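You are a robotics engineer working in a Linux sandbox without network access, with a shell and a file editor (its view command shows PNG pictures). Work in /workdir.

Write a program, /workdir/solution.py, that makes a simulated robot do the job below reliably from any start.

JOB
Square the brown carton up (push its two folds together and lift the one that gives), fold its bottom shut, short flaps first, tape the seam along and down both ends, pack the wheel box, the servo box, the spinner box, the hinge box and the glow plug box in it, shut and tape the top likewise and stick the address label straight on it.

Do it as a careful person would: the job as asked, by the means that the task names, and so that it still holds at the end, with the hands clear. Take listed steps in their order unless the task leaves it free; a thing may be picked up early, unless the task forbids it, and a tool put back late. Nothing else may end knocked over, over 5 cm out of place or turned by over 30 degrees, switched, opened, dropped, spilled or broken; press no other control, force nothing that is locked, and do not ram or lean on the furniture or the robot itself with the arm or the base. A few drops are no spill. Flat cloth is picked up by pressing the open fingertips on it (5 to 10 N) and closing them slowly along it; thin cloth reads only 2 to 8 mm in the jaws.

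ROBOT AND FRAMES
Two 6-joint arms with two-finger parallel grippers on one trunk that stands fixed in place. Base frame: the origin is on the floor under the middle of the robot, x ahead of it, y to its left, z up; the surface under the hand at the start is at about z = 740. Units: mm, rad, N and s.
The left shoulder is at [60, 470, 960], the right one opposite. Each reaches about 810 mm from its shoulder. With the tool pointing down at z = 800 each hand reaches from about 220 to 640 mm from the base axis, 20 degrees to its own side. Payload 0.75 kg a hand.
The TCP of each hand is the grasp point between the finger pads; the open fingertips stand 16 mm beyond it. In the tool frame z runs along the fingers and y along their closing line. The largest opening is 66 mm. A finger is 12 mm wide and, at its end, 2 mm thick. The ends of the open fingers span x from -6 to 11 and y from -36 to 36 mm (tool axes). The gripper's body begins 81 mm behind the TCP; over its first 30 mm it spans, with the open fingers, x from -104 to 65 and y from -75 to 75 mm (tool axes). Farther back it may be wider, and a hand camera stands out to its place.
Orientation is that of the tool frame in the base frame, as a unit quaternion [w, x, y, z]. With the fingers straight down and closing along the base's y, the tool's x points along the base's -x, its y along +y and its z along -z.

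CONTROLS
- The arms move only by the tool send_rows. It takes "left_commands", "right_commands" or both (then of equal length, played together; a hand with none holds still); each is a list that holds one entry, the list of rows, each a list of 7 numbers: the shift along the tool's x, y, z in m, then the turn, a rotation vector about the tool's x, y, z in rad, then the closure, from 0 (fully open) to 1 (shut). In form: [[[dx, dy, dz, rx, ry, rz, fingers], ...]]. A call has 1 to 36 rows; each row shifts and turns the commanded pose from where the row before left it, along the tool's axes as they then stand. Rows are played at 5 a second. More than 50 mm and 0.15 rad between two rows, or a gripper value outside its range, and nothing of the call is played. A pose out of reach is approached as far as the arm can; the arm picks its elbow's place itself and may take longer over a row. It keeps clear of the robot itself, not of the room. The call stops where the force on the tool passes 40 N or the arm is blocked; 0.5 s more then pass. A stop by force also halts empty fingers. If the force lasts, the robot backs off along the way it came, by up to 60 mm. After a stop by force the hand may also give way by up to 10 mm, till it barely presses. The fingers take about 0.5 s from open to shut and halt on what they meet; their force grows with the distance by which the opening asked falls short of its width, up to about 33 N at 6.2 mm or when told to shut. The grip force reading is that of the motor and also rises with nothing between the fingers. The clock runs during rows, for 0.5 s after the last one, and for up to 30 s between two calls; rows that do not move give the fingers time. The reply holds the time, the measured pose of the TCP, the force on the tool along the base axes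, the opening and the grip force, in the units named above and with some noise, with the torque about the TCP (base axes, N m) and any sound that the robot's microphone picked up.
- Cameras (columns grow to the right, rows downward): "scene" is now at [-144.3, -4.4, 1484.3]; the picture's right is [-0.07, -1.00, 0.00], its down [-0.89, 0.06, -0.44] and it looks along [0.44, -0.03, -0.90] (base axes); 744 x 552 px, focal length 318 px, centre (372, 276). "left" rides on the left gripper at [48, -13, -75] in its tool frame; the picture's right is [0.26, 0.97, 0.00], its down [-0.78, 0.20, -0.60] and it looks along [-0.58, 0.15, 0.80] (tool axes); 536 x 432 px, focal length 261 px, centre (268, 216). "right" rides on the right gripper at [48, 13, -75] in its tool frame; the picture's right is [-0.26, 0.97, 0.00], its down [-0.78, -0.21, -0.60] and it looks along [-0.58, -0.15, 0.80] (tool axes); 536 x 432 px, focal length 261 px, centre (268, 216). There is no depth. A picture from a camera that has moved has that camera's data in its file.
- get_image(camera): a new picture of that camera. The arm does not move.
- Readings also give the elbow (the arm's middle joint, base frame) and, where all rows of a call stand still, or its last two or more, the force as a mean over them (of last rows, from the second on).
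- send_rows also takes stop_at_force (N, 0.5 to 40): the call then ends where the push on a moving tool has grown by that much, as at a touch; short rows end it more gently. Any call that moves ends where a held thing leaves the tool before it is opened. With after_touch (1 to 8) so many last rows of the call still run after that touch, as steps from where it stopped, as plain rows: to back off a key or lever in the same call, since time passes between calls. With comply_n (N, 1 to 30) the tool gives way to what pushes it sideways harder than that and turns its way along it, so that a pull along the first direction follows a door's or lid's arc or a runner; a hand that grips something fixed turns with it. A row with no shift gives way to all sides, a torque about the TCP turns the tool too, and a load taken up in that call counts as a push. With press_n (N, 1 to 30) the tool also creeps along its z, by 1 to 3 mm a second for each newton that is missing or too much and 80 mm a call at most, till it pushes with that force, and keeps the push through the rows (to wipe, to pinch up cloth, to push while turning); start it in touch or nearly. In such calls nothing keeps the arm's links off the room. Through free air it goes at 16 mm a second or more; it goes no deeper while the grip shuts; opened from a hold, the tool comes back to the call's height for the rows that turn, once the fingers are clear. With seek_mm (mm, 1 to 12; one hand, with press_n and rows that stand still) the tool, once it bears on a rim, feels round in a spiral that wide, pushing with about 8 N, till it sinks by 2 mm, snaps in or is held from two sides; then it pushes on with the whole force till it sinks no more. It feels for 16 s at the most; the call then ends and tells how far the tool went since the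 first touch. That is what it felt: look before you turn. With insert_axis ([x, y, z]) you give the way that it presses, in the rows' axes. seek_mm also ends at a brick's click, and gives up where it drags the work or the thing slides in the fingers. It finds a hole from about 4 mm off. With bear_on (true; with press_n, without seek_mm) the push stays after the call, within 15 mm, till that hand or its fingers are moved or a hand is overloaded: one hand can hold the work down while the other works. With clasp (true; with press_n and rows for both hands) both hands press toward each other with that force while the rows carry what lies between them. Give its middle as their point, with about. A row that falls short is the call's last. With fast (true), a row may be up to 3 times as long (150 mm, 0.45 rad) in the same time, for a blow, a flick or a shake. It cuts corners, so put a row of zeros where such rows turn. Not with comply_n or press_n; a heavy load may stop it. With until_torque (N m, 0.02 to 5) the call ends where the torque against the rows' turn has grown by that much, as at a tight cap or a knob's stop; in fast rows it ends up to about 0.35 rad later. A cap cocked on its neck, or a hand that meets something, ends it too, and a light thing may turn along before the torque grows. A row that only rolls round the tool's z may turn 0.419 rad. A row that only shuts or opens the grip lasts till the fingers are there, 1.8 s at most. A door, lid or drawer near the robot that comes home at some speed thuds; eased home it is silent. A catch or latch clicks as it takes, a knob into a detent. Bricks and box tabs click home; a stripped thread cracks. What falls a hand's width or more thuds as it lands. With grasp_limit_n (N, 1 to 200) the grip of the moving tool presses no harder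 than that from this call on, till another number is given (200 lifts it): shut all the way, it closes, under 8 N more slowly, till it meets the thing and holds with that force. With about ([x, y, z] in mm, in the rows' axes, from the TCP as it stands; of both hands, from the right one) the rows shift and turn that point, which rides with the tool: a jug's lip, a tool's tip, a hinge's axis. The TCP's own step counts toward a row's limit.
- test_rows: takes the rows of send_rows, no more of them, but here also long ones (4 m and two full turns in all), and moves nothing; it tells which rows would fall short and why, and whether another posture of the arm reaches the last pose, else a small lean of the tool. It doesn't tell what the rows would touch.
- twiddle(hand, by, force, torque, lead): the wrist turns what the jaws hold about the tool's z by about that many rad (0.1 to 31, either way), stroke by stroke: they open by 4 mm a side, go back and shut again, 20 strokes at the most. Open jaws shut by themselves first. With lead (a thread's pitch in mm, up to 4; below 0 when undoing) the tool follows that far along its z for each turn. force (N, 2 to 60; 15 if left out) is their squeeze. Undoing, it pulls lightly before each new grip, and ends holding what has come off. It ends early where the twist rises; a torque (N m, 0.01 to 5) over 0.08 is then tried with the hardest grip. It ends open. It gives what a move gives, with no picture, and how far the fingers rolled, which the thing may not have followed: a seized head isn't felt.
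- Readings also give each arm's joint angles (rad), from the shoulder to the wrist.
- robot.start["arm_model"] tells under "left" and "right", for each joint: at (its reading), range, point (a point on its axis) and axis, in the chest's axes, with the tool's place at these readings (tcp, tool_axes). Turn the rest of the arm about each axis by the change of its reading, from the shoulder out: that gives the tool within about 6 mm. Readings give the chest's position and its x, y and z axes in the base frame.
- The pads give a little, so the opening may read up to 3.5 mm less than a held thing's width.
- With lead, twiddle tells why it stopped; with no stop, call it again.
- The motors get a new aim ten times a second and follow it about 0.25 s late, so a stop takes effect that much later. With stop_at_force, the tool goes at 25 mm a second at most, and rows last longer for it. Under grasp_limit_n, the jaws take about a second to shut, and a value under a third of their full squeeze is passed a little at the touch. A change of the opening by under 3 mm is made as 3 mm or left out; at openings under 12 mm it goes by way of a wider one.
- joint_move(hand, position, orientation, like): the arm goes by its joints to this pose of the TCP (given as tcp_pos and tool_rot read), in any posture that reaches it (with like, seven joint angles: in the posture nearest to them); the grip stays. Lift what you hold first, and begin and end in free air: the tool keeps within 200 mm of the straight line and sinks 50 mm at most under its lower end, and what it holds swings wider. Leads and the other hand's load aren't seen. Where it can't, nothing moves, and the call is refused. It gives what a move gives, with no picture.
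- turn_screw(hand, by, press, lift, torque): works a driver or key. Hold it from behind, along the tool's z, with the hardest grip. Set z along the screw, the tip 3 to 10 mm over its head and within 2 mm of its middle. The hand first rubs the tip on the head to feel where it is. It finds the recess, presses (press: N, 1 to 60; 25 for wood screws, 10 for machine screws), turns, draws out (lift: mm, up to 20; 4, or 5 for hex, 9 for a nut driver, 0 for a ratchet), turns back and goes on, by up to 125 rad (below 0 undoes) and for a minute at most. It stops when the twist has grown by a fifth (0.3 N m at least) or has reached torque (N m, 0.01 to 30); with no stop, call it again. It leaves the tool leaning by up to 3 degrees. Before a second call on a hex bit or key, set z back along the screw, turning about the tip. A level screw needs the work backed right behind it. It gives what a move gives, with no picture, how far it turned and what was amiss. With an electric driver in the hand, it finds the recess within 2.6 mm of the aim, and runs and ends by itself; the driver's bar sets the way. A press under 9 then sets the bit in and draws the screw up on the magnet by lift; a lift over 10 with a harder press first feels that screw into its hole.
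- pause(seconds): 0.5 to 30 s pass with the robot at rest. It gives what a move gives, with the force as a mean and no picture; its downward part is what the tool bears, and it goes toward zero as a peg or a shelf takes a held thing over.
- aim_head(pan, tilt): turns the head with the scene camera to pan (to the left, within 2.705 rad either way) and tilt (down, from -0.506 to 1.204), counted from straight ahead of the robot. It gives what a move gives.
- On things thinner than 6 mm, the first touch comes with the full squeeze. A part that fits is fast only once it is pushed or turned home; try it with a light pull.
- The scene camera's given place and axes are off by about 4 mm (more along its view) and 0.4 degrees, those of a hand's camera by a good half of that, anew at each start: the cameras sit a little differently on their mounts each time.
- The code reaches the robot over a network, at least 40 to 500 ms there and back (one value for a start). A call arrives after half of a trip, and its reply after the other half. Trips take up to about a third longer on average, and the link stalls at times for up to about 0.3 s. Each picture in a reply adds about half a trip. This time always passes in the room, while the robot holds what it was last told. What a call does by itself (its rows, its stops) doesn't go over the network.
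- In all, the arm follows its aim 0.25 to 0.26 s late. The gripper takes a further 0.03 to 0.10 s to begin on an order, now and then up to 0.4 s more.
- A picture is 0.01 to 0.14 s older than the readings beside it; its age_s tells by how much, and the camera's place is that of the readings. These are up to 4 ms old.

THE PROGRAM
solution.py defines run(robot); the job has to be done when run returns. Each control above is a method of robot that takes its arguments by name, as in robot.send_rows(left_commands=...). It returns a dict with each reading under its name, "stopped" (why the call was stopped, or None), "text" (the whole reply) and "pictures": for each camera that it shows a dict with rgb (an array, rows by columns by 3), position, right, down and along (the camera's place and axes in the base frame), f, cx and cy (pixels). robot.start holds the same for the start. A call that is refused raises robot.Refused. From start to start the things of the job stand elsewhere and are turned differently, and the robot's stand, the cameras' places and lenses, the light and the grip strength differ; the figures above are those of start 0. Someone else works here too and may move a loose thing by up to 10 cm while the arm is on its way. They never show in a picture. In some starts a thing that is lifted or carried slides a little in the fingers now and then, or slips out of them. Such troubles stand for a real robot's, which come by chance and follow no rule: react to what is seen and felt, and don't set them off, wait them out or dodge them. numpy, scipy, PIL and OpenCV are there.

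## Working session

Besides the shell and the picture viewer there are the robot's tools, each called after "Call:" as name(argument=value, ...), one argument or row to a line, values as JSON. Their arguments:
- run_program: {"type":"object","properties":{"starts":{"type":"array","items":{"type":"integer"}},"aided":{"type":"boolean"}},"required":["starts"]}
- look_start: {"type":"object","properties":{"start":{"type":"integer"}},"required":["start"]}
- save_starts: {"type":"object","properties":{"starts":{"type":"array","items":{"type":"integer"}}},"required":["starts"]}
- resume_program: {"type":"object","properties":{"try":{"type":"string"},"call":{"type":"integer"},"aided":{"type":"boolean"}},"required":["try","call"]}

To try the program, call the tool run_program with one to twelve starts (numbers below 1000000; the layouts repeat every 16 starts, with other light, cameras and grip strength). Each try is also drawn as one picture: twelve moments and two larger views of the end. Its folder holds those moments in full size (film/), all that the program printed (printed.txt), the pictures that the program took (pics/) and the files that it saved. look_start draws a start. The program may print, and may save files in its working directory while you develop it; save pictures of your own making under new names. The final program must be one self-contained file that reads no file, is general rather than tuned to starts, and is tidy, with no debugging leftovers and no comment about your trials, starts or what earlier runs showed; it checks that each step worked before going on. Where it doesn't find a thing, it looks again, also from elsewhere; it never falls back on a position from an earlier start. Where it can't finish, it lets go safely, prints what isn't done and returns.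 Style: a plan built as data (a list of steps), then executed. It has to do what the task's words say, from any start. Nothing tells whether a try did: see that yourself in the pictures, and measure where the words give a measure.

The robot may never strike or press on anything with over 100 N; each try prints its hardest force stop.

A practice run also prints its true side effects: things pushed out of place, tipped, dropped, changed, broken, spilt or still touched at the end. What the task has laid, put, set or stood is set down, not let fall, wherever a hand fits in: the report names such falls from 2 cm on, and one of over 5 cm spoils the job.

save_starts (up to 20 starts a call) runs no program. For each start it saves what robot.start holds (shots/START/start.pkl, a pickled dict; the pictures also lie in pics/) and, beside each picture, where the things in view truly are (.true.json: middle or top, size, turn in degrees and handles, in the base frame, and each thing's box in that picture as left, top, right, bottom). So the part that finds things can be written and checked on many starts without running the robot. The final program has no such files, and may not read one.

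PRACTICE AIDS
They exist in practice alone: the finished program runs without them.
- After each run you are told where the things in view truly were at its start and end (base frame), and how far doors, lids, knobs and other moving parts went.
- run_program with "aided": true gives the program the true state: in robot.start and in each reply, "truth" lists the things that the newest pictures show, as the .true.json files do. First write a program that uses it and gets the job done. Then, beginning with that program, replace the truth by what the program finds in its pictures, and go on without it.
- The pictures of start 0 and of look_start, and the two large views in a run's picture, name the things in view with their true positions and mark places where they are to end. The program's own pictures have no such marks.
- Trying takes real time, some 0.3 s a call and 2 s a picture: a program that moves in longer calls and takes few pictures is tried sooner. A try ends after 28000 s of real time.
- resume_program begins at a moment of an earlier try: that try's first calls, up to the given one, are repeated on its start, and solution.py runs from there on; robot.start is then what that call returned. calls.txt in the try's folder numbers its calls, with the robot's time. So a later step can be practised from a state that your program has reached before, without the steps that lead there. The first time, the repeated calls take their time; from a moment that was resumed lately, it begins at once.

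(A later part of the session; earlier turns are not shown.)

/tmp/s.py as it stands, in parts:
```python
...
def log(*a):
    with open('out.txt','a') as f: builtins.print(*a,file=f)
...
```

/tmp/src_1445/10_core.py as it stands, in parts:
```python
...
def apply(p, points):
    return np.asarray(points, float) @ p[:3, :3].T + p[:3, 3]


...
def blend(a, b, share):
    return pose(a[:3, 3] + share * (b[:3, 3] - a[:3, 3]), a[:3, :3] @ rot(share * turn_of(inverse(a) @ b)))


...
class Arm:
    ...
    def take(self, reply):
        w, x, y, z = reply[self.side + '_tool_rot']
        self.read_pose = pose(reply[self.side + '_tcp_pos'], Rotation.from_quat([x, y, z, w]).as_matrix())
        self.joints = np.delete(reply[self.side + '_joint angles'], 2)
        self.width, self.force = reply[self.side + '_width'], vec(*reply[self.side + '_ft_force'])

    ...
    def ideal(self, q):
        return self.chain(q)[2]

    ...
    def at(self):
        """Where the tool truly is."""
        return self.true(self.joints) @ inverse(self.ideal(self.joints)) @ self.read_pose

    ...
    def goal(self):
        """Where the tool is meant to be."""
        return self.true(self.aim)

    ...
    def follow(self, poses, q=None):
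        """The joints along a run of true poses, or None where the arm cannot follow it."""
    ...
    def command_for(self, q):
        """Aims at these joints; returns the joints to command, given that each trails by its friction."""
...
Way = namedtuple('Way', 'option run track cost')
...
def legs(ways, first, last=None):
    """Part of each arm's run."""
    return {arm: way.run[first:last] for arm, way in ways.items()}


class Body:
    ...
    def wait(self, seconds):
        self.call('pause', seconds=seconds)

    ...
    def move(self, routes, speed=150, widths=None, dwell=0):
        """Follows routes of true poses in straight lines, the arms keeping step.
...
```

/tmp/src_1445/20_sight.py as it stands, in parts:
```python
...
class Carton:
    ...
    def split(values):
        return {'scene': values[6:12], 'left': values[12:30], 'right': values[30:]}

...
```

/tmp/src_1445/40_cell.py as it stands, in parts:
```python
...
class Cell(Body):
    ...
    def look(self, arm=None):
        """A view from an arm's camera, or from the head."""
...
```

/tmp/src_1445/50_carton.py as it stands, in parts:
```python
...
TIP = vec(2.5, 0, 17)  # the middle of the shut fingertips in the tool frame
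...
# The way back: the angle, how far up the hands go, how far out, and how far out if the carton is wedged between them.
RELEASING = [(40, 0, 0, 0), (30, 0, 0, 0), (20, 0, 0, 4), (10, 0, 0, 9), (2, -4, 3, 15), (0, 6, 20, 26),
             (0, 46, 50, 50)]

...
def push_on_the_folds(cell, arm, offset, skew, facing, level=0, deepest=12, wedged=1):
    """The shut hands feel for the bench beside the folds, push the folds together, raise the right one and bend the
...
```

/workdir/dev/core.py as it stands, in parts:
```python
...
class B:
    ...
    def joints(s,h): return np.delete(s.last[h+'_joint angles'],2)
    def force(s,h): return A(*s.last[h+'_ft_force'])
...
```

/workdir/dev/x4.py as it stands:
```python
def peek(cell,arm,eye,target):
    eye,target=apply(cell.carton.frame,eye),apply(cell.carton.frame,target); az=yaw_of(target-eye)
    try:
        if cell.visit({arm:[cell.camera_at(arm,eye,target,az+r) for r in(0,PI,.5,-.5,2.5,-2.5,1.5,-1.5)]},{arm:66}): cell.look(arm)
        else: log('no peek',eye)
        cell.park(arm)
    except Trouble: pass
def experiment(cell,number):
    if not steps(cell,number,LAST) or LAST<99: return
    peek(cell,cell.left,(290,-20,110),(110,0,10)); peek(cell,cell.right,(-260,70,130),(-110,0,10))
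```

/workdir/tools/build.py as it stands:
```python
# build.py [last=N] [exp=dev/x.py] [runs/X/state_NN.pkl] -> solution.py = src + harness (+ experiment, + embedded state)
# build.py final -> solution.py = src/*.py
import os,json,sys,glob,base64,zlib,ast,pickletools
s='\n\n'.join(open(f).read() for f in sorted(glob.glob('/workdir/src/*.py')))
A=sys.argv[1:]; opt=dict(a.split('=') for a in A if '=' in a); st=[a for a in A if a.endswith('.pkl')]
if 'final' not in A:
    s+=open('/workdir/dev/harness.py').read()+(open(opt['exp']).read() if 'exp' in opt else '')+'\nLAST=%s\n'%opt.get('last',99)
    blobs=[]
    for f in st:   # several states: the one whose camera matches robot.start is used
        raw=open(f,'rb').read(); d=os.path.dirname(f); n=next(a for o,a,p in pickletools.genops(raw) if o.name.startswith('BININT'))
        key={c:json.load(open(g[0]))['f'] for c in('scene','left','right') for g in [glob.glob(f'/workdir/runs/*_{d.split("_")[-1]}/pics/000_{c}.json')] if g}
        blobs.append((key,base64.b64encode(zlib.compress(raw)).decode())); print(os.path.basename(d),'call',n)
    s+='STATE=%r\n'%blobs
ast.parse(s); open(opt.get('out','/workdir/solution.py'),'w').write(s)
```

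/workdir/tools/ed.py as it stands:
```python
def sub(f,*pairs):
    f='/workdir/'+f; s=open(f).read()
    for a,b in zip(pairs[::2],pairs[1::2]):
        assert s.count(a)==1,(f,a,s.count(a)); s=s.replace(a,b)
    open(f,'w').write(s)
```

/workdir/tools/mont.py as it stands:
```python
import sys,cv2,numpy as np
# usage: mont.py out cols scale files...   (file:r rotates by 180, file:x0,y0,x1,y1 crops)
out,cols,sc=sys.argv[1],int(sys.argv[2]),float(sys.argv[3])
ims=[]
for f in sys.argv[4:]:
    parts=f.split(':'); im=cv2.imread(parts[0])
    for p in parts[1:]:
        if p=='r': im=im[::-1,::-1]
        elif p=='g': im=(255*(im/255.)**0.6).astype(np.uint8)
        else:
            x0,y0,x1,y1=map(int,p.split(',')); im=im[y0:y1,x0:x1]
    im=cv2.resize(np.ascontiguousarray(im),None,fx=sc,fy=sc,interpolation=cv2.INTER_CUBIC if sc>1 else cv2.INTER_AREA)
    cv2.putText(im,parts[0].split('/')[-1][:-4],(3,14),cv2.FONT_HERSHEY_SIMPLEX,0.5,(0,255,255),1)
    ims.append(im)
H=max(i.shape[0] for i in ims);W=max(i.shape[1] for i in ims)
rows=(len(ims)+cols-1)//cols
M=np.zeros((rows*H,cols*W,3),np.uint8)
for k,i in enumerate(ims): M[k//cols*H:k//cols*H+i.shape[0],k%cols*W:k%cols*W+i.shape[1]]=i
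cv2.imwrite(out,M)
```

```bash
cd /workdir; cat > dev/x28.py <<'E'
def rebuild(cell, opts, zs):
    ways={}
    for a,o,z in zip(cell.arms,opts,zs):
        a.take(cell.robot.start)
        run=push_on_the_folds.make(cell,a,**o); n=len(run)-len(RELEASING)
        o={**o,'level':z-run[n-1][2,3]}; run=push_on_the_folds.make(cell,a,**o)
        a.aim=a.joints.copy(); tr=a.follow(run[n-1:n-4:-1],a.joints)[::-1]
        a.aim=tr[0]; a.trim=np.zeros(6)
        for q in tr[1:]: a.commanded=a.ideal(a.command_for(q))
        a.closure=1.0; ways[a]=Way(o,run,None,0); log(a.side,a.goal[:3,3],a.at[:3,3])
    return ways,n
def tell(cell):
    cell.look(); T=cell.robot.truth
    log('      ',[(n.split()[-2][:2],t.get('centre')[1:]) for n,t in T.items() if 'brown' in n and ('wall' in n or n=='brown carton')],[ (apply(a.at,TIP).round(), a.force.round()) for a in cell.arms])
def experiment(cell,number):
    o=dict(facing=1,skew=-15,offset=-34)
    ways,n=rebuild(cell,(o,o),(921,899))
    cell.wait(16); tell(cell)
    for k in range(n,n+len(RELEASING)):
        try: cell.move(legs(ways,k,k+1),speed=85)
        except Trouble: tell(cell); break
        tell(cell)
E
python3 tools/build.py exp=dev/x28.py runs/119_start165/state_03.pkl
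```

```text
119_start165 call 59
```

Call:
resume_program(
  try="119_start165",
  call=73,
  aided=true,
)

```text
start 165: the program ran to its end; ended at 174 s after 16 calls; force stops 0; side effects: none; picture: runs/122_start165/film.png
truly, at the start (base frame, mm): brown carton middle [363.0, -101.0, 742.0], turned -84.0 degrees; wheel box middle [461.0, 102.0, 753.0], turned -90.0 degrees; brown carton inside top [318.0, -105.0, 818.0], turned -84.0 degrees; servo box middle [334.0, 187.0, 755.0], turned 63.0 degrees; spinner box middle [586.0, 213.0, 760.0], turned 110.0 degrees; hinge box middle [451.0, 233.0, 750.0], turned 142.0 degrees; glow plug box middle [338.0, 284.0, 751.0], turned 50.0 degrees; address label middle [497.0, -424.0, 815.0], turned -90.0 degrees; brown carton back wall middle [378.0, -250.0, 751.0], turned to 178.0 degrees (shut 90.0, open 0.0); brown carton back top flap middle [467.0, -240.0, 751.0], turned to 0.0 degrees (shut 90.0, open 0.0); brown carton left wall middle [359.0, -66.0, 748.0], turned to 2.0 degrees (shut 90.0, open 0.0); brown carton back bottom flap middle [290.0, -259.0, 751.0], turned to 0.0 degrees (shut 90.0, open 0.0); brown carton front top flap middle [451.0, -91.0, 742.0], turned to 0.0 degrees (shut 90.0, open 0.0); brown carton left top flap middle [444.0, -57.0, 748.0], turned to 0.0 degrees (shut 90.0, open 0.0); brown carton front bottom flap middle [274.0, -110.0, 742.0], turned to 0.0 degrees (shut 90.0, open 0.0); brown carton left bottom flap middle [275.0, -75.0, 748.0], turned to 0.0 degrees (shut 90.0, open 0.0)
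truly, at the end (base frame, mm): brown carton middle [354.0, -119.0, 742.0], turned -91.0 degrees; servo box middle [292.0, 371.0, 755.0], turned 84.0 degrees; spinner box middle [586.0, 213.0, 760.0], turned 110.0 degrees; hinge box middle [451.0, 233.0, 750.0], turned 142.0 degrees; glow plug box middle [338.0, 284.0, 751.0], turned 50.0 degrees; address label middle [497.0, -424.0, 815.0], turned -90.0 degrees; brown carton left bottom flap middle [270.0, -4.0, 819.0], turned to -0.0 degrees (shut 90.0, open 0.0); brown carton left wall middle [355.0, -4.0, 819.0], turned to 92.4 degrees (shut 90.0, open 0.0); brown carton right wall middle [353.0, -228.0, 819.0], turned to 92.4 degrees (shut 90.0, open 0.0); brown carton right bottom flap middle [268.0, -227.0, 819.0], turned to -0.0 degrees (shut 90.0, open 0.0); brown carton right top flap middle [438.0, -229.0, 819.0], turned to -0.0 degrees (shut 90.0, open 0.0); brown carton back wall middle [354.0, -113.0, 895.0], turned to 87.6 degrees (shut 90.0, open 0.0); brown carton left top flap middle [440.0, -5.0, 819.0], turned to -0.0 degrees (shut 90.0, open 0.0); brown carton back bottom flap middle [265.0, -112.0, 895.0], turned to 0.0 degrees (shut 90.0, open 0.0); brown carton back top flap middle [442.0, -114.0, 895.0], turned to 0.0 degrees (shut 90.0, open 0.0); brown carton front bottom flap middle [265.0, -119.0, 742.0], turned to 0.6 degrees (shut 90.0, open 0.0)
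truly, parts that move: brown carton back wall turns from 90 (shut) to 0 (open) degrees: 178 at the start, 45 to 178 on the way, 87.6 at the end; brown carton back top flap turns from 90 (shut) to 0 (open) degrees: 0 at the start, 0 to 0 on the way, 0 at the end; brown carton left wall turns from 90 (shut) to 0 (open) degrees: 2 at the start, 2 to 135 on the way, 92.4 at the end; brown carton back bottom flap turns from 90 (shut) to 0 (open) degrees: 0 at the start, 0 to 0 on the way, 0 at the end; brown carton front top flap turns from 90 (shut) to 0 (open) degrees: 0 at the start, 0 to 0 on the way, 0 at the end; brown carton left top flap turns from 90 (shut) to 0 (open) degrees: 0 at the start, 0 to 0 on the way, -0 at the end; brown carton front bottom flap turns from 90 (shut) to 0 (open) degrees: 0 at the start, 0 to 0.6 on the way, 0.6 at the end; brown carton left bottom flap turns from 90 (shut) to 0 (open) degrees: 0 at the start, 0 to 0 on the way, -0 at the end
```

```bash
cd /workdir; cat runs/122_start165/out.txt | cut -c1-330 | grep -v '^    look'; cd runs/122_start165; python3 ../../tools/mont.py /workdir/v/w.png 4 1.4 $(for f in v0*s.png; do echo $f:250,200,520,440; done)
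```

```text
left [319.7 -30.6 921. ] [334.5 -14.9 905. ]
right [ 331.7 -212.7  899. ] [ 337.5 -222.7  895.3]
       [('br', [-161.0, 787.0]), ('le', [-33.0, 903.0]), ('ri', [-237.0, 815.0]), ('ba', [-108.0, 930.0])] [(array([337., -32., 902.]), array([ 2., 19., -4.])), (array([ 342., -210.,  886.]), array([ -1., -20.,   6.]))]
    m  62  162s l[318 -15 904] e[ 7.1  5.3 -5.3] 0.9 F[ 4  0 -2] w0.0 g16 r[ 332 -213  899] e[-0.2 -5.6 -5. ] 1.0 F[-2 -4  1] w0.0 g23
       [('br', [-160.0, 784.0]), ('le', [-25.0, 891.0]), ('ri', [-234.0, 816.0]), ('ba', [-99.0, 923.0])] [(array([326., -25., 890.]), array([ 4., -0., -2.])), (array([ 336., -204.,  885.]), array([-2., -4.,  1.]))]
    m  64  164s l[316   7 873] e[ 0.9  0.1 -5.7] 0.6 F[ 1 -2  2] w0.0 g16 r[ 332 -213  899] e[-1.8 -3.  -3.5] 0.7 F[-2 -1  2] w0.0 g22
       [('br', [-144.0, 766.0]), ('le', [-8.0, 859.0]), ('ri', [-226.0, 816.0]), ('ba', [-90.0, 908.0])] [(array([317.,  -8., 858.]), array([ 1., -2.,  2.])), (array([ 335., -202.,  887.]), array([-2., -1.,  2.]))]
    m  66  166s l[314  27 838] e[ 1.   0.4 -2.8] 0.6 F[ 1 -1  2] w0.0 g16 r[ 332 -217  899] e[-3.2 -2.8 -5.1] 1.0 F[2 1 1] w0.0 g22
       [('br', [-119.0, 742.0]), ('le', [8.0, 817.0]), ('ri', [-215.0, 817.0]), ('ba', [-87.0, 892.0])] [(array([315.,  12., 827.]), array([ 1., -1.,  2.])), (array([ 334., -205.,  885.]), array([2., 1., 1.]))]
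    m  68  168s l[312  40 803] e[-1.   0.5 -5.2] 0.5 F[0 0 2] w0.0 g15 r[ 333 -222  899] e[-2.4 -3.5 -6.4] 1.3 F[2 2 0] w0.0 g22
       [('br', [-119.0, 742.0]), ('le', [6.0, 817.0]), ('ri', [-218.0, 818.0]), ('ba', [-92.0, 893.0])] [(array([311.,  27., 787.]), array([0., 0., 2.])), (array([ 335., -211.,  884.]), array([2., 2., 0.]))]
    m  70  170s l[311  48 769] e[-1.6  0.8 -5. ] 0.4 F[-4  4  3] w0.0 g15 r[ 333 -228  897] e[ -5.   -3.7 -11.8] 2.1 F[0 1 3] w0.0 g22
       [('br', [-119.0, 742.0]), ('ri', [-220.0, 818.0]), ('le', [3.0, 818.0]), ('ba', [-97.0, 894.0])] [(array([310.,  36., 753.]), array([-4.,  4.,  3.])), (array([ 333., -217.,  876.]), array([0., 1., 3.]))]
    m  72  172s l[309  59 772] e[ 0.3  0.3 -6.7] 0.7 F[ 4 -4 -5] w0.0 g15 r[ 334 -239  903] e[ -4.7  -4.9 -14. ] 2.5 F[ 3  2 -4] w0.0 g22
       [('br', [-119.0, 742.0]), ('ri', [-227.0, 819.0]), ('le', [-4.0, 819.0]), ('ba', [-112.0, 895.0])] [(array([310.,  47., 753.]), array([ 4., -4., -5.])), (array([ 334., -230.,  880.]), array([ 3.,  2., -4.]))]
    m  74  174s l[307  83 812] e[ 0.  -0.1 -3.5] 0.4 F[ 4 -5 -6] w0.0 g15 r[ 337 -262  927] e[ -2.7  -2.7 -12.3] 2.1 F[ 0  1 -5] w0.0 g22
       [('br', [-119.0, 742.0]), ('le', [-4.0, 819.0]), ('ri', [-228.0, 819.0]), ('ba', [-113.0, 895.0])] [(array([308.,  71., 796.]), array([ 4., -5., -6.])), (array([ 339., -251.,  905.]), array([ 0.,  1., -5.]))]
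```

View /workdir/v/w.png

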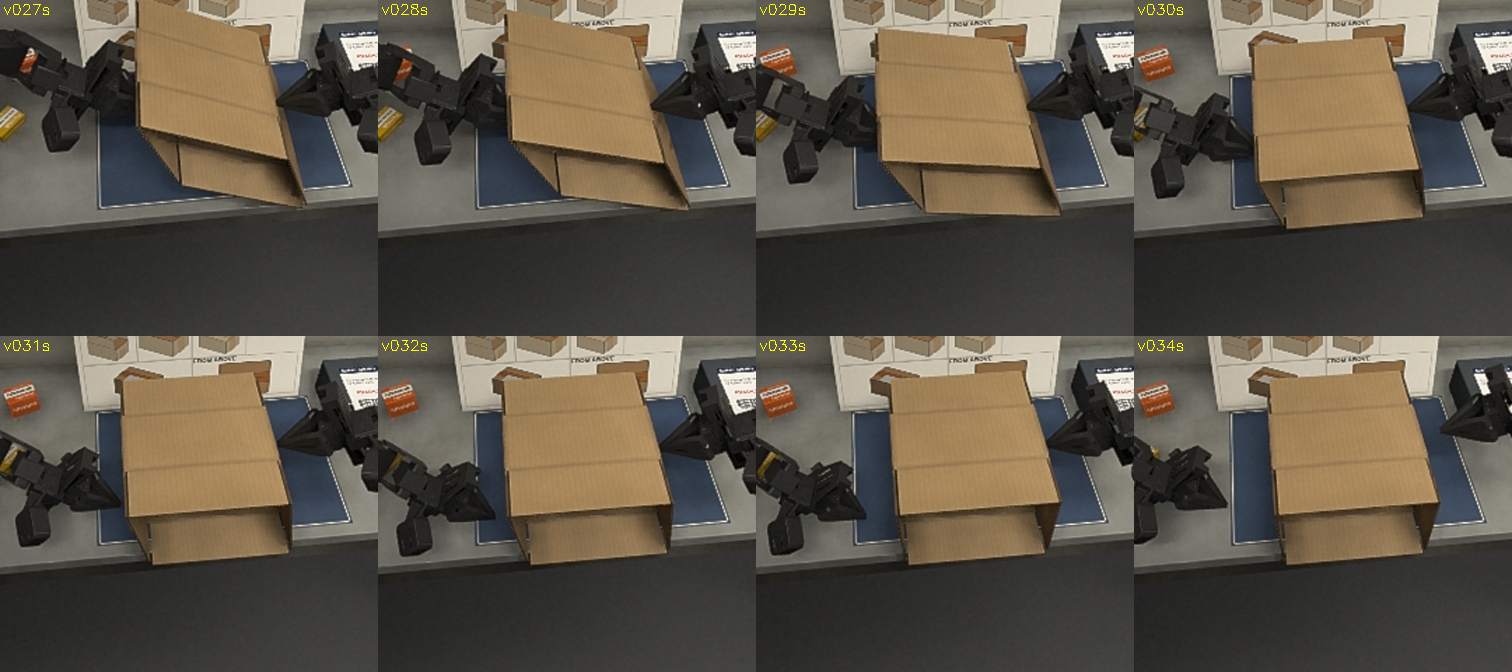

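```bash
cd /workdir; cat > dev/x29.py <<'E'
def tell(cell):
    cell.look(); T=cell.robot.truth
    log('      ',[(n.split()[-2][:2],t.get('centre'),t.get('now'),t.get('tilt')) for n,t in T.items() if 'brown' in n and ('wall' in n or n=='brown carton')],[ (apply(a.at,TIP).round(), a.force.round()) for a in cell.arms])
def experiment(cell,number):
    for a in cell.arms: a.take(cell.robot.start)
    log(cell.robot.start['text']); tell(cell); cell.look(cell.left); cell.look(cell.right)
E
python3 tools/build.py exp=dev/x29.py runs/119_start165/state_03.pkl
```

```text
119_start165 call 59
```

Call:
resume_program(
  try="119_start165",
  call=75,
  aided=true,
)

```text
start 165: the program ran to its end; ended at 165 s after 3 calls; force stops 1, the hardest at 50 N; side effects: sc carton right is still touched; picture: runs/123_start165/film.png
truly, at the start (base frame, mm): brown carton middle [363.0, -101.0, 742.0], turned -84.0 degrees; wheel box middle [461.0, 102.0, 753.0], turned -90.0 degrees; brown carton inside top [318.0, -105.0, 818.0], turned -84.0 degrees; servo box middle [334.0, 187.0, 755.0], turned 63.0 degrees; spinner box middle [586.0, 213.0, 760.0], turned 110.0 degrees; hinge box middle [451.0, 233.0, 750.0], turned 142.0 degrees; glow plug box middle [338.0, 284.0, 751.0], turned 50.0 degrees; address label middle [497.0, -424.0, 815.0], turned -90.0 degrees; brown carton back wall middle [378.0, -250.0, 751.0], turned to 178.0 degrees (shut 90.0, open 0.0); brown carton back top flap middle [467.0, -240.0, 751.0], turned to 0.0 degrees (shut 90.0, open 0.0); brown carton left wall middle [359.0, -66.0, 748.0], turned to 2.0 degrees (shut 90.0, open 0.0); brown carton back bottom flap middle [290.0, -259.0, 751.0], turned to 0.0 degrees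 (shut 90.0, open 0.0); brown carton front top flap middle [451.0, -91.0, 742.0], turned to 0.0 degrees (shut 90.0, open 0.0); brown carton left top flap middle [444.0, -57.0, 748.0], turned to 0.0 degrees (shut 90.0, open 0.0); brown carton front bottom flap middle [274.0, -110.0, 742.0], turned to 0.0 degrees (shut 90.0, open 0.0); brown carton left bottom flap middle [275.0, -75.0, 748.0], turned to 0.0 degrees (shut 90.0, open 0.0)
truly, at the end (base frame, mm): brown carton middle [352.0, -112.0, 742.0], turned -92.0 degrees; servo box middle [292.0, 371.0, 755.0], turned 84.0 degrees; spinner box middle [586.0, 213.0, 760.0], turned 110.0 degrees; hinge box middle [451.0, 233.0, 750.0], turned 142.0 degrees; glow plug box middle [338.0, 284.0, 751.0], turned 50.0 degrees; address label middle [497.0, -424.0, 815.0], turned -90.0 degrees; brown carton left wall middle [355.0, 9.0, 818.0], turned to 97.4 degrees (shut 90.0, open 0.0); brown carton left bottom flap middle [270.0, 12.0, 818.0], turned to -0.0 degrees (shut 90.0, open 0.0); brown carton right wall middle [349.0, -214.0, 818.0], turned to 97.4 degrees (shut 90.0, open 0.0); brown carton right bottom flap middle [264.0, -212.0, 818.0], turned to -0.0 degrees (shut 90.0, open 0.0); brown carton left top flap middle [440.0, 7.0, 818.0], turned to -0.0 degrees (shut 90.0, open 0.0); brown carton right top flap middle [434.0, -217.0, 818.0], turned to -0.0 degrees (shut 90.0, open 0.0); brown carton back wall middle [352.0, -93.0, 894.0], turned to 82.6 degrees (shut 90.0, open 0.0); brown carton back bottom flap middle [264.0, -90.0, 894.0], turned to 0.0 degrees (shut 90.0, open 0.0); brown carton back top flap middle [441.0, -95.0, 894.0], turned to 0.0 degrees (shut 90.0, open 0.0); brown carton front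 bottom flap middle [263.0, -110.0, 742.0], turned to 0.6 degrees (shut 90.0, open 0.0)
truly, parts that move: brown carton back wall turns from 90 (shut) to 0 (open) degrees: 178 at the start, 45 to 178 on the way, 82.6 at the end; brown carton back top flap turns from 90 (shut) to 0 (open) degrees: 0 at the start, 0 to 0 on the way, 0 at the end; brown carton left wall turns from 90 (shut) to 0 (open) degrees: 2 at the start, 2 to 135 on the way, 97.4 at the end; brown carton back bottom flap turns from 90 (shut) to 0 (open) degrees: 0 at the start, 0 to 0 on the way, 0 at the end; brown carton front top flap turns from 90 (shut) to 0 (open) degrees: 0 at the start, 0 to 0 on the way, 0 at the end; brown carton left top flap turns from 90 (shut) to 0 (open) degrees: 0 at the start, 0 to 0 on the way, -0 at the end; brown carton front bottom flap turns from 90 (shut) to 0 (open) degrees: 0 at the start, 0 to 0.6 on the way, 0.6 at the end; brown carton left bottom flap turns from 90 (shut) to 0 (open) degrees: 0 at the start, 0 to 0 on the way, -0 at the end
```

```bash
cd /workdir; cat runs/123_start165/out.txt | cut -c1-430 | grep -v '^    look'; cd runs/123_start165; ls; python3 ../../tools/mont.py /workdir/v/w.png 3 1.0 v027s.png:150,100,600,480 v028l.png v029r.png
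```

```text
t: 163.6
left_tcp_pos: [304.1, 32.7, 809.6]
left_tool_rot: [0.437, 0.894, -0.09, -0.042]
left_ft_force: [2.8, -3.4, -3.5]
left_ft_torque: [0.14, -0.12, 0.06]
left_width: 0.0
left_grasp_force: 15.2
left_joint angles: [0.799, 0.597, 0.0, 1.916, -1.571, -0.707, -0.735]
left_elbow: [212.1, 314.1, 1175.1]
right_tcp_pos: [342.5, -226.1, 903.1]
right_tool_rot: [-0.508, 0.855, -0.092, 0.045]
right_ft_force: [-0.4, -1.8, -0.4]
right_ft_torque: [0.15, -0.04, 0.14]
right_width: 0.0
right_grasp_force: 22.0
right_joint angles: [0.283, 0.12, 0.0, 2.445, 1.669, 0.899, 2.257]
right_elbow: [152.0, -443.1, 1251.0]
left joints allow a turn about the tool's z of: [2.269, -3.665]
right joints allow a turn about the tool's z of: [0.698, -5.236]
chest position: [0.0, -0.2, 960.0]
chest axes: [[1.0, 0.0, 0.0], [0.0, 1.0, 0.0], [0.0, 0.0, 1.0]]
head pan, tilt: [-0.099, 0.899]
stops so far: 1, the hardest at 50 N
stopped in row 14 (left hand): the force on the tool passed its limit at 50 N (the readings are from after the stop); the commanded pose is now the measured one
       [('br', [352.0, -112.0, 742.0], None, 0), ('le', [355.0, 9.0, 818.0], 97.4, None), ('ri', [349.0, -214.0, 818.0], 97.4, None), ('ba', [352.0, -93.0, 894.0], 82.6, None)] [(array([314.,  17., 802.]), array([ 3., -3., -4.])), (array([ 336., -210.,  889.]), array([-0., -2., -0.]))]
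calls.txt
film
film.png
out.txt
pics
printed.txt
solution.py
v027s.pkl
v027s.png
v028l.pkl
v028l.png
v029r.pkl
v029r.png
```

View /workdir/v/w.png

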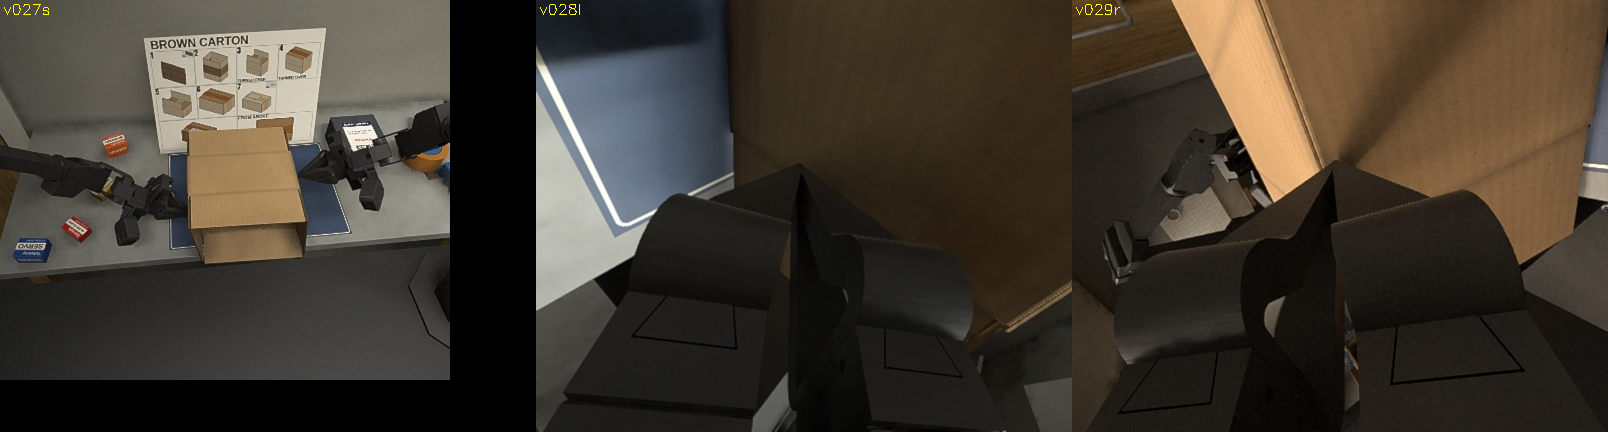

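```bash
cd /workdir; python3 - <<'E'
s=open('dev/x28.py').read().split('def experiment')[0]
s+='''def experiment(cell,number):
    o=dict(facing=1,skew=-15,offset=-34)
    ways,n=rebuild(cell,(o,o),(921,899))
    cell.wait(16)
    try:
        cell.move(legs(ways,n,n+4),speed=85); tell(cell); log(cell.left.joints)
        cell.look(cell.left)
        for s in (0.25,0.5,0.75,1):
            cell.move({a:blend(w.run[n+3],w.run[n+4],s) for a,w in ways.items()},speed=85); tell(cell); log(cell.left.joints.round(3).tolist())
    except Trouble: tell(cell)
'''
open('dev/x30.py','w').write(s)
E
python3 tools/build.py exp=dev/x30.py runs/119_start165/state_03.pkl; grep -n 'stopped\|STOP' runs/096_start85/out.txt runs/093_start78/out.txt | head; for r in 096_start85 093_start78; do sed -n '/== 3/,/== 4/p' runs/$r/out.txt | grep -B3 -A3 TROUBLE | cut -c1-220 | head -24; done
```

```text
119_start165 call 59
runs/096_start85/out.txt:67:     TEXT 71 ['stopped in row 15 (left hand): the force on the tool passed its limit at 45 N (the readings are from after the stop); the commanded pose is now the measured one']
runs/096_start85/out.txt:68:  TROUBLE a move was cut short: stopped in row 15 (left hand): the force on the tool passed its limit at 45 N (the readings are from after the stop); the commanded pose is now the measured one
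runs/096_start85/out.txt:70:     TEXT 74 ['stopped in row 32 (left hand): the force on the tool passed its limit at 43 N (the readings are from after the stop); the commanded pose is now the measured one']
runs/096_start85/out.txt:71:  TROUBLE a move was cut short: stopped in row 32 (left hand): the force on the tool passed its limit at 43 N (the readings are from after the stop); the commanded pose is now the measured one
runs/093_start78/out.txt:63:     TEXT 106 ['stopped in row 17 (left hand): the force on the tool passed its limit at 40 N (the readings are from after the stop); the commanded pose is now the measured one']
runs/093_start78/out.txt:64:  TROUBLE a move was cut short: stopped in row 17 (left hand): the force on the tool passed its limit at 40 N (the readings are from after the stop); the commanded pose is now the measured one
   excess 15.089490045068487
    m  69  111s l[322 -31 920] e[ 13.1  13.9 -13.4] 2.3 F[-1 20 -3] w0.0 g22 r[ 334 -213  900] e[ 5.6 -9.3 -3.1] 1.5 F[  0 -17   2] w0.0 g22
     TEXT 71 ['stopped in row 15 (left hand): the force on the tool passed its limit at 45 N (the readings are from after the stop); the commanded pose is now the measured one']
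  TROUBLE a move was cut short: stopped in row 15 (left hand): the force on the tool passed its limit at 45 N (the readings are from after the stop); the commanded pose is now the measured one
    m  71  131s l[309  83 811] e[ 14.4 -63.2   4.9] 8.1 F[1 0 0] w0.0 g22 r[ 340 -262  927] e[ -5.8  45.9 -30.3] 0.5 F[0 0 0] w0.0 g21
     TEXT 74 ['stopped in row 32 (left hand): the force on the tool passed its limit at 43 N (the readings are from after the stop); the commanded pose is now the measured one']
  TROUBLE a move was cut short: stopped in row 32 (left hand): the force on the tool passed its limit at 43 N (the readings are from after the stop); the commanded pose is now the measured one
    m  74  140s l[314  22 816] e[13.9 -6.8 -0.9] 19.7 F[ 1 -4  0] w0.0 g22 r[ 354 -386  814] e[-15.1 174.4  90.5] 19.8 F[1 1 3] w0.0 g21
   way push_on_the_folds l {'facing': 1, 'skew': 0, 'offset': 0} cost 3.2 slack 0.56 q5 0.38 q3 1.76 {}
   way push_on_the_folds r {'facing': -1, 'skew': 0, 'offset': 0} cost 2.9 slack 0.91 q5 0.96 q3 1.95 {}
    m 104  138s l[424 208 751] e[ 4.3 12.7 -0.6] 1.0 F[-12  19  14] w0.0 g18 r[ 510 -136  761] e[ 10.9 -19.7  -5.9] 1.8 F[ -5 -16   4] w0.0 g16
    m 105  138s l[424 207 751] e[ 5.4 13.1 -0.5] 1.0 F[-14  22  16] w0.0 g18 r[ 510 -135  761] e[ 12.3 -21.2  -6.1] 1.9 F[ -7 -19   4] w0.0 g16
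     TEXT 106 ['stopped in row 17 (left hand): the force on the tool passed its limit at 40 N (the readings are from after the stop); the commanded pose is now the measured one']
  TROUBLE a move was cut short: stopped in row 17 (left hand): the force on the tool passed its limit at 40 N (the readings are from after the stop); the commanded pose is now the measured one
    m 106  142s l[461  59 918] e[ -34.9  165.7 -167.8] 30.4 F[-3  1  3] w0.0 g18 r[ 506 -118  901] e[ 13.9 -15.  -32.7] 20.0 F[ 0 -1  0] w0.0 g16
    m 110  155s l[417 235 816] e[1.2 0.4 1.1] 0.3 F[-1  0 -5] w0.0 g18 r[ 517 -163  814] e[-0.8 -2.5 -5.5] 0.5 F[ 8  3 -4] w0.0 g16
    look v058s 111 bbf=0 bw=178 lbf=0 ltf=0 lw=2 rbf=0 rtf=0 rw=2 ton[451.0, 111.0, 742.0] -76.0 0 ide[407.0, 100.0, 818.0] -76.0 None
```

Call:
resume_program(
  try="119_start165",
  call=73,
  aided=true,
)

```text
start 165: the program ran to its end; ended at 168 s after 8 calls; force stops 1, the hardest at 44 N; side effects: sc carton left is still touched; picture: runs/124_start165/film.png
truly, at the start (base frame, mm): brown carton middle [363.0, -101.0, 742.0], turned -84.0 degrees; wheel box middle [461.0, 102.0, 753.0], turned -90.0 degrees; brown carton inside top [318.0, -105.0, 818.0], turned -84.0 degrees; servo box middle [334.0, 187.0, 755.0], turned 63.0 degrees; spinner box middle [586.0, 213.0, 760.0], turned 110.0 degrees; hinge box middle [451.0, 233.0, 750.0], turned 142.0 degrees; glow plug box middle [338.0, 284.0, 751.0], turned 50.0 degrees; address label middle [497.0, -424.0, 815.0], turned -90.0 degrees; brown carton back wall middle [378.0, -250.0, 751.0], turned to 178.0 degrees (shut 90.0, open 0.0); brown carton back top flap middle [467.0, -240.0, 751.0], turned to 0.0 degrees (shut 90.0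, open 0.0); brown carton left wall middle [359.0, -66.0, 748.0], turned to 2.0 degrees (shut 90.0, open 0.0); brown carton back bottom flap middle [290.0, -259.0, 751.0], turned to 0.0 degrees (shut 90.0, open 0.0); brown carton front top flap middle [451.0, -91.0, 742.0], turned to 0.0 degrees (shut 90.0, open 0.0); brown carton left top flap middle [444.0, -57.0, 748.0], turned to 0.0 degrees (shut 90.0, open 0.0); brown carton front bottom flap middle [274.0, -110.0, 742.0], turned to 0.0 degrees (shut 90.0, open 0.0); brown carton left bottom flap middle [275.0, -75.0, 748.0], turned to 0.0 degrees (shut 90.0, open 0.0)
truly, at the end (base frame, mm): brown carton middle [352.0, -115.0, 742.0], turned -92.0 degrees; servo box middle [292.0, 371.0, 755.0], turned 84.0 degrees; spinner box middle [586.0, 213.0, 760.0], turned 110.0 degrees; hinge box middle [451.0, 233.0, 750.0], turned 142.0 degrees; glow plug box middle [338.0, 284.0, 751.0], turned 50.0 degrees; address label middle [497.0, -424.0, 815.0], turned -90.0 degrees; brown carton left wall middle [355.0, 13.0, 817.0], turned to 102.4 degrees (shut 90.0, open 0.0); brown carton left bottom flap middle [270.0, 15.0, 817.0], turned to -0.0 degrees (shut 90.0, open 0.0); brown carton right wall middle [349.0, -211.0, 817.0], turned to 102.4 degrees (shut 90.0, open 0.0); brown carton right bottom flap middle [264.0, -208.0, 817.0], turned to -0.0 degrees (shut 90.0, open 0.0); brown carton left top flap middle [440.0, 10.0, 817.0], turned to -0.0 degrees (shut 90.0, open 0.0); brown carton right top flap middle [434.0, -213.0, 817.0], turned to -0.0 degrees (shut 90.0, open 0.0); brown carton back wall middle [353.0, -83.0, 892.0], turned to 77.6 degrees (shut 90.0, open 0.0); brown carton back bottom flap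 middle [264.0, -80.0, 892.0], turned to 0.0 degrees (shut 90.0, open 0.0); brown carton front bottom flap middle [263.0, -113.0, 742.0], turned to 0.6 degrees (shut 90.0, open 0.0); brown carton back top flap middle [441.0, -85.0, 892.0], turned to 0.0 degrees (shut 90.0, open 0.0)
truly, parts that move: brown carton back wall turns from 90 (shut) to 0 (open) degrees: 178 at the start, 45 to 178 on the way, 77.6 at the end; brown carton back top flap turns from 90 (shut) to 0 (open) degrees: 0 at the start, 0 to 0 on the way, 0 at the end; brown carton left wall turns from 90 (shut) to 0 (open) degrees: 2 at the start, 2 to 135 on the way, 102.4 at the end; brown carton back bottom flap turns from 90 (shut) to 0 (open) degrees: 0 at the start, 0 to 0 on the way, 0 at the end; brown carton front top flap turns from 90 (shut) to 0 (open) degrees: 0 at the start, 0 to 0 on the way, 0 at the end; brown carton left top flap turns from 90 (shut) to 0 (open) degrees: 0 at the start, 0 to 0 on the way, -0 at the end; brown carton front bottom flap turns from 90 (shut) to 0 (open) degrees: 0 at the start, 0 to 0.6 on the way, 0.6 at the end; brown carton left bottom flap turns from 90 (shut) to 0 (open) degrees: 0 at the start, 0 to 0 on the way, -0 at the end
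```

```bash
cd /workdir; cat runs/124_start165/out.txt | cut -c1-330 | grep -v '^    look'
```

```text
left [319.7 -30.6 921. ] [334.5 -14.9 905. ]
right [ 331.7 -212.7  899. ] [ 337.5 -222.7  895.3]
    m  61  163s l[312  40 803] e[ 2. -7. 20.] 2.9 F[-4 10 27] w0.0 g17 r[ 333 -222  899] e[-4.7 -2.7 -7.5] 1.4 F[3 2 0] w0.0 g22
       [('br', [-114.0, 742.0]), ('le', [19.0, 815.0]), ('ri', [-205.0, 816.0]), ('ba', [-72.0, 890.0])] [(array([314.,  19., 813.]), array([-4., 10., 27.])), (array([ 333., -210.,  883.]), array([ 3.,  2., -0.]))]
[ 0.8  0.6  1.9 -1.6 -0.7 -0.7]
    m  64  165s l[312  42 794] e[  2.7 -12.9  29.2] 4.3 F[-10  13  31] w0.0 g17 r[ 333 -223  898] e[-4.4 -3.6 -8.5] 1.4 F[0 0 2] w0.0 g21
       [('br', [-115.0, 742.0]), ('le', [15.0, 816.0]), ('ri', [-209.0, 817.0]), ('ba', [-79.0, 891.0])] [(array([315.,  15., 814.]), array([-10.,  13.,  31.])), (array([ 333., -213.,  881.]), array([0., 0., 2.]))]
[0.796, 0.572, 1.923, -1.562, -0.721, -0.745]
     TEXT 66 ['stopped in row 1 (left hand): the force on the tool passed its limit at 44 N (the readings are from after the stop); the commanded pose is now the measured one']
  TROUBLE a move was cut short: stopped in row 1 (left hand): the force on the tool passed its limit at 44 N (the readings are from after the stop); the commanded pose is now the measured one
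    m  66  167s l[311  44 786] e[  3.1 -17.1  38.4] 5.6 F[ 0 -1  1] w0.0 g16 r[ 333 -225  898] e[ -5.9  -3.3 -13.5] 2.3 F[ 2 -1 -2] w0.0 g22
       [('br', [-115.0, 742.0]), ('le', [13.0, 817.0]), ('ri', [-211.0, 817.0]), ('ba', [-83.0, 892.0])] [(array([315.,  13., 815.]), array([ 0., -1.,  1.])), (array([ 332., -214.,  875.]), array([ 2., -1., -2.]))]
```

```bash
cd /workdir; python3 - <<'E'
exec(open('/workdir/tools/ed.py').read())
sub('src/50_carton.py',"""RELEASING = [(40, 0, 0, 0), (30, 0, 0, 0), (20, 0, 0, 4), (10, 0, 0, 9), (2, -4, 3, 15), (0, 6, 20, 26),
             (0, 46, 50, 50)]""","""RELEASING = [(40, 0, 0, 0), (30, 0, 0, 0), (20, 0, 0, 15), (10, 0, 0, 21), (2, -4, 3, 24), (0, 6, 20, 30),
             (0, 46, 50, 50)]""")
s=open('dev/x28.py').read().split('def experiment')[0]
s+='''def experiment(cell,number):
    o=dict(facing=1,skew=-15,offset=-34)
    ways,n=rebuild(cell,(o,o),(921,899))
    cell.wait(16)
    try:
        cell.move(legs(ways,n,n+4),speed=85); tell(cell)
        cell.move(legs(ways,n+4),speed=85); tell(cell)
    except Trouble: tell(cell)
'''
open('dev/x30.py','w').write(s)
E
python3 tools/build.py exp=dev/x30.py runs/119_start165/state_03.pkl
```

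```text
119_start165 call 59
```

Call:
resume_program(
  try="119_start165",
  call=73,
  aided=true,
)

```text
start 165: the program ran to its end; ended at 166 s after 5 calls; force stops 0; side effects: none; picture: runs/125_start165/film.png
truly, at the start (base frame, mm): brown carton middle [363.0, -101.0, 742.0], turned -84.0 degrees; wheel box middle [461.0, 102.0, 753.0], turned -90.0 degrees; brown carton inside top [318.0, -105.0, 818.0], turned -84.0 degrees; servo box middle [334.0, 187.0, 755.0], turned 63.0 degrees; spinner box middle [586.0, 213.0, 760.0], turned 110.0 degrees; hinge box middle [451.0, 233.0, 750.0], turned 142.0 degrees; glow plug box middle [338.0, 284.0, 751.0], turned 50.0 degrees; address label middle [497.0, -424.0, 815.0], turned -90.0 degrees; brown carton back wall middle [378.0, -250.0, 751.0], turned to 178.0 degrees (shut 90.0, open 0.0); brown carton back top flap middle [467.0, -240.0, 751.0], turned to 0.0 degrees (shut 90.0, open 0.0); brown carton left wall middle [359.0, -66.0, 748.0], turned to 2.0 degrees (shut 90.0, open 0.0); brown carton back bottom flap middle [290.0, -259.0, 751.0], turned to 0.0 degrees (shut 90.0, open 0.0); brown carton front top flap middle [451.0, -91.0, 742.0], turned to 0.0 degrees (shut 90.0, open 0.0); brown carton left top flap middle [444.0, -57.0, 748.0], turned to 0.0 degrees (shut 90.0, open 0.0); brown carton front bottom flap middle [274.0, -110.0, 742.0], turned to 0.0 degrees (shut 90.0, open 0.0); brown carton left bottom flap middle [275.0, -75.0, 748.0], turned to 0.0 degrees (shut 90.0, open 0.0)
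truly, at the end (base frame, mm): brown carton middle [354.0, -122.0, 742.0], turned -91.0 degrees; servo box middle [292.0, 371.0, 755.0], turned 84.0 degrees; spinner box middle [586.0, 213.0, 760.0], turned 110.0 degrees; hinge box middle [451.0, 233.0, 750.0], turned 142.0 degrees; glow plug box middle [338.0, 284.0, 751.0], turned 50.0 degrees; address label middle [497.0, -424.0, 815.0], turned -90.0 degrees; brown carton left bottom flap middle [271.0, -6.0, 819.0], turned to -0.0 degrees (shut 90.0, open 0.0); brown carton right wall middle [353.0, -231.0, 819.0], turned to 92.4 degrees (shut 90.0, open 0.0); brown carton left wall middle [356.0, -7.0, 819.0], turned to 92.4 degrees (shut 90.0, open 0.0); brown carton right bottom flap middle [268.0, -230.0, 819.0], turned to -0.0 degrees (shut 90.0, open 0.0); brown carton right top flap middle [438.0, -232.0, 819.0], turned to -0.0 degrees (shut 90.0, open 0.0); brown carton back wall middle [354.0, -116.0, 895.0], turned to 87.6 degrees (shut 90.0, open 0.0); brown carton left top flap middle [441.0, -8.0, 819.0], turned to -0.0 degrees (shut 90.0, open 0.0); brown carton back bottom flap middle [265.0, -115.0, 895.0], turned to 0.0 degrees (shut 90.0, open 0.0); brown carton back top flap middle [443.0, -117.0, 895.0], turned to 0.0 degrees (shut 90.0, open 0.0); brown carton front bottom flap middle [265.0, -121.0, 742.0], turned to 0.6 degrees (shut 90.0, open 0.0)
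truly, parts that move: brown carton back wall turns from 90 (shut) to 0 (open) degrees: 178 at the start, 45 to 178 on the way, 87.6 at the end; brown carton back top flap turns from 90 (shut) to 0 (open) degrees: 0 at the start, 0 to 0 on the way, 0 at the end; brown carton left wall turns from 90 (shut) to 0 (open) degrees: 2 at the start, 2 to 135 on the way, 92.4 at the end; brown carton back bottom flap turns from 90 (shut) to 0 (open) degrees: 0 at the start, 0 to 0 on the way, 0 at the end; brown carton front top flap turns from 90 (shut) to 0 (open) degrees: 0 at the start, 0 to 0 on the way, 0 at the end; brown carton left top flap turns from 90 (shut) to 0 (open) degrees: 0 at the start, 0 to 0 on the way, -0 at the end; brown carton front bottom flap turns from 90 (shut) to 0 (open) degrees: 0 at the start, 0 to 0.6 on the way, 0.6 at the end; brown carton left bottom flap turns from 90 (shut) to 0 (open) degrees: 0 at the start, 0 to 0 on the way, -0 at the end
```

```bash
cd /workdir; cat runs/125_start165/out.txt | cut -c1-330 | grep -v '^    look'
```

```text
left [319.7 -30.6 921. ] [334.5 -14.9 905. ]
right [ 331.7 -212.7  899. ] [ 337.5 -222.7  895.3]
    m  61  163s l[311  52 803] e[-0.3  0.6 -4.2] 0.7 F[ 2 -1  1] w0.0 g16 r[ 334 -234  899] e[-5.3 -2.9 -8.6] 1.3 F[ 3  2 -1] w0.0 g22
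       [('br', [-122.0, 742.0]), ('le', [-1.0, 818.0]), ('ri', [-225.0, 818.0]), ('ba', [-104.0, 894.0])] [(array([311.,  39., 788.]), array([ 2., -1.,  1.])), (array([ 333., -222.,  882.]), array([ 3.,  2., -1.]))]
    m  63  166s l[307  83 812] e[-1.2  0.8 -4.7] 0.3 F[ 4 -5 -4] w0.0 g15 r[ 337 -262  927] e[ -3.5  -3.4 -11.8] 2.3 F[-1  1 -5] w0.0 g22
       [('br', [-122.0, 742.0]), ('ri', [-231.0, 819.0]), ('le', [-7.0, 819.0]), ('ba', [-116.0, 895.0])] [(array([306.,  71., 795.]), array([ 4., -5., -4.])), (array([ 338., -252.,  906.]), array([-1.,  1., -5.]))]
```

```bash
cd /workdir; tools/dryall 2>&1 | tail -18 | cut -c1-200; python3 tools/build.py exp=dev/x4.py
```

```text
25 way work_with_the_label r {side: 1, facing: 1, tilt: 28, swerve: -15} cost 12.7 slack 0.08 q5 0.39 q3 0.99 {}
 sim 694s cpu 18s
##### 11 mat (415, -85) gun [ 362. -543. 0.1]
25 way work_with_the_label r {side: 1, facing: 1, tilt: 28, swerve: -15} cost 9.5 slack 0.18 q5 0.44 q3 1.34 {}
 sim 666s cpu 17s
##### 12 mat (515, -85) gun [ 466. -527. 0.]
16 way carrying_aside l {quarter: 3, pitch: 48, skew: 0, side: 0, spot: ([566., 355., -2.])} cost 11.4 slack 0.22 q5 0.33 q3 1.19 {}
25 way work_with_the_label r {side: 1, facing: 1, tilt: 28, swerve: -15} cost 13.5 slack 0.08 q5 0.32 q3 0.99 {}
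 sim 696s cpu 17s
##### 13 mat (415, -85) gun [ 362. -543. 0.1]
25 way work_with_the_label r {side: 1, facing: 1, tilt: 28, swerve: -15} cost 9.5 slack 0.18 q5 0.44 q3 1.34 {}
 sim 650s cpu 16s
##### 14 mat (515, -35) gun [ 468. -486. 0.1]
25 way work_with_the_label r {side: 1, facing: 1, tilt: 28, swerve: -15} cost 13.6 slack 0.08 q5 0.32 q3 0.99 {}
 sim 664s cpu 17s
##### 15 mat (465, 15) gun [ 412. -443. 0.1]
25 way work_with_the_label r {side: 1, facing: 1, tilt: 28, swerve: -15} cost 9.6 slack 0.18 q5 0.37 q3 1.34 {}
 sim 652s cpu 17s
```

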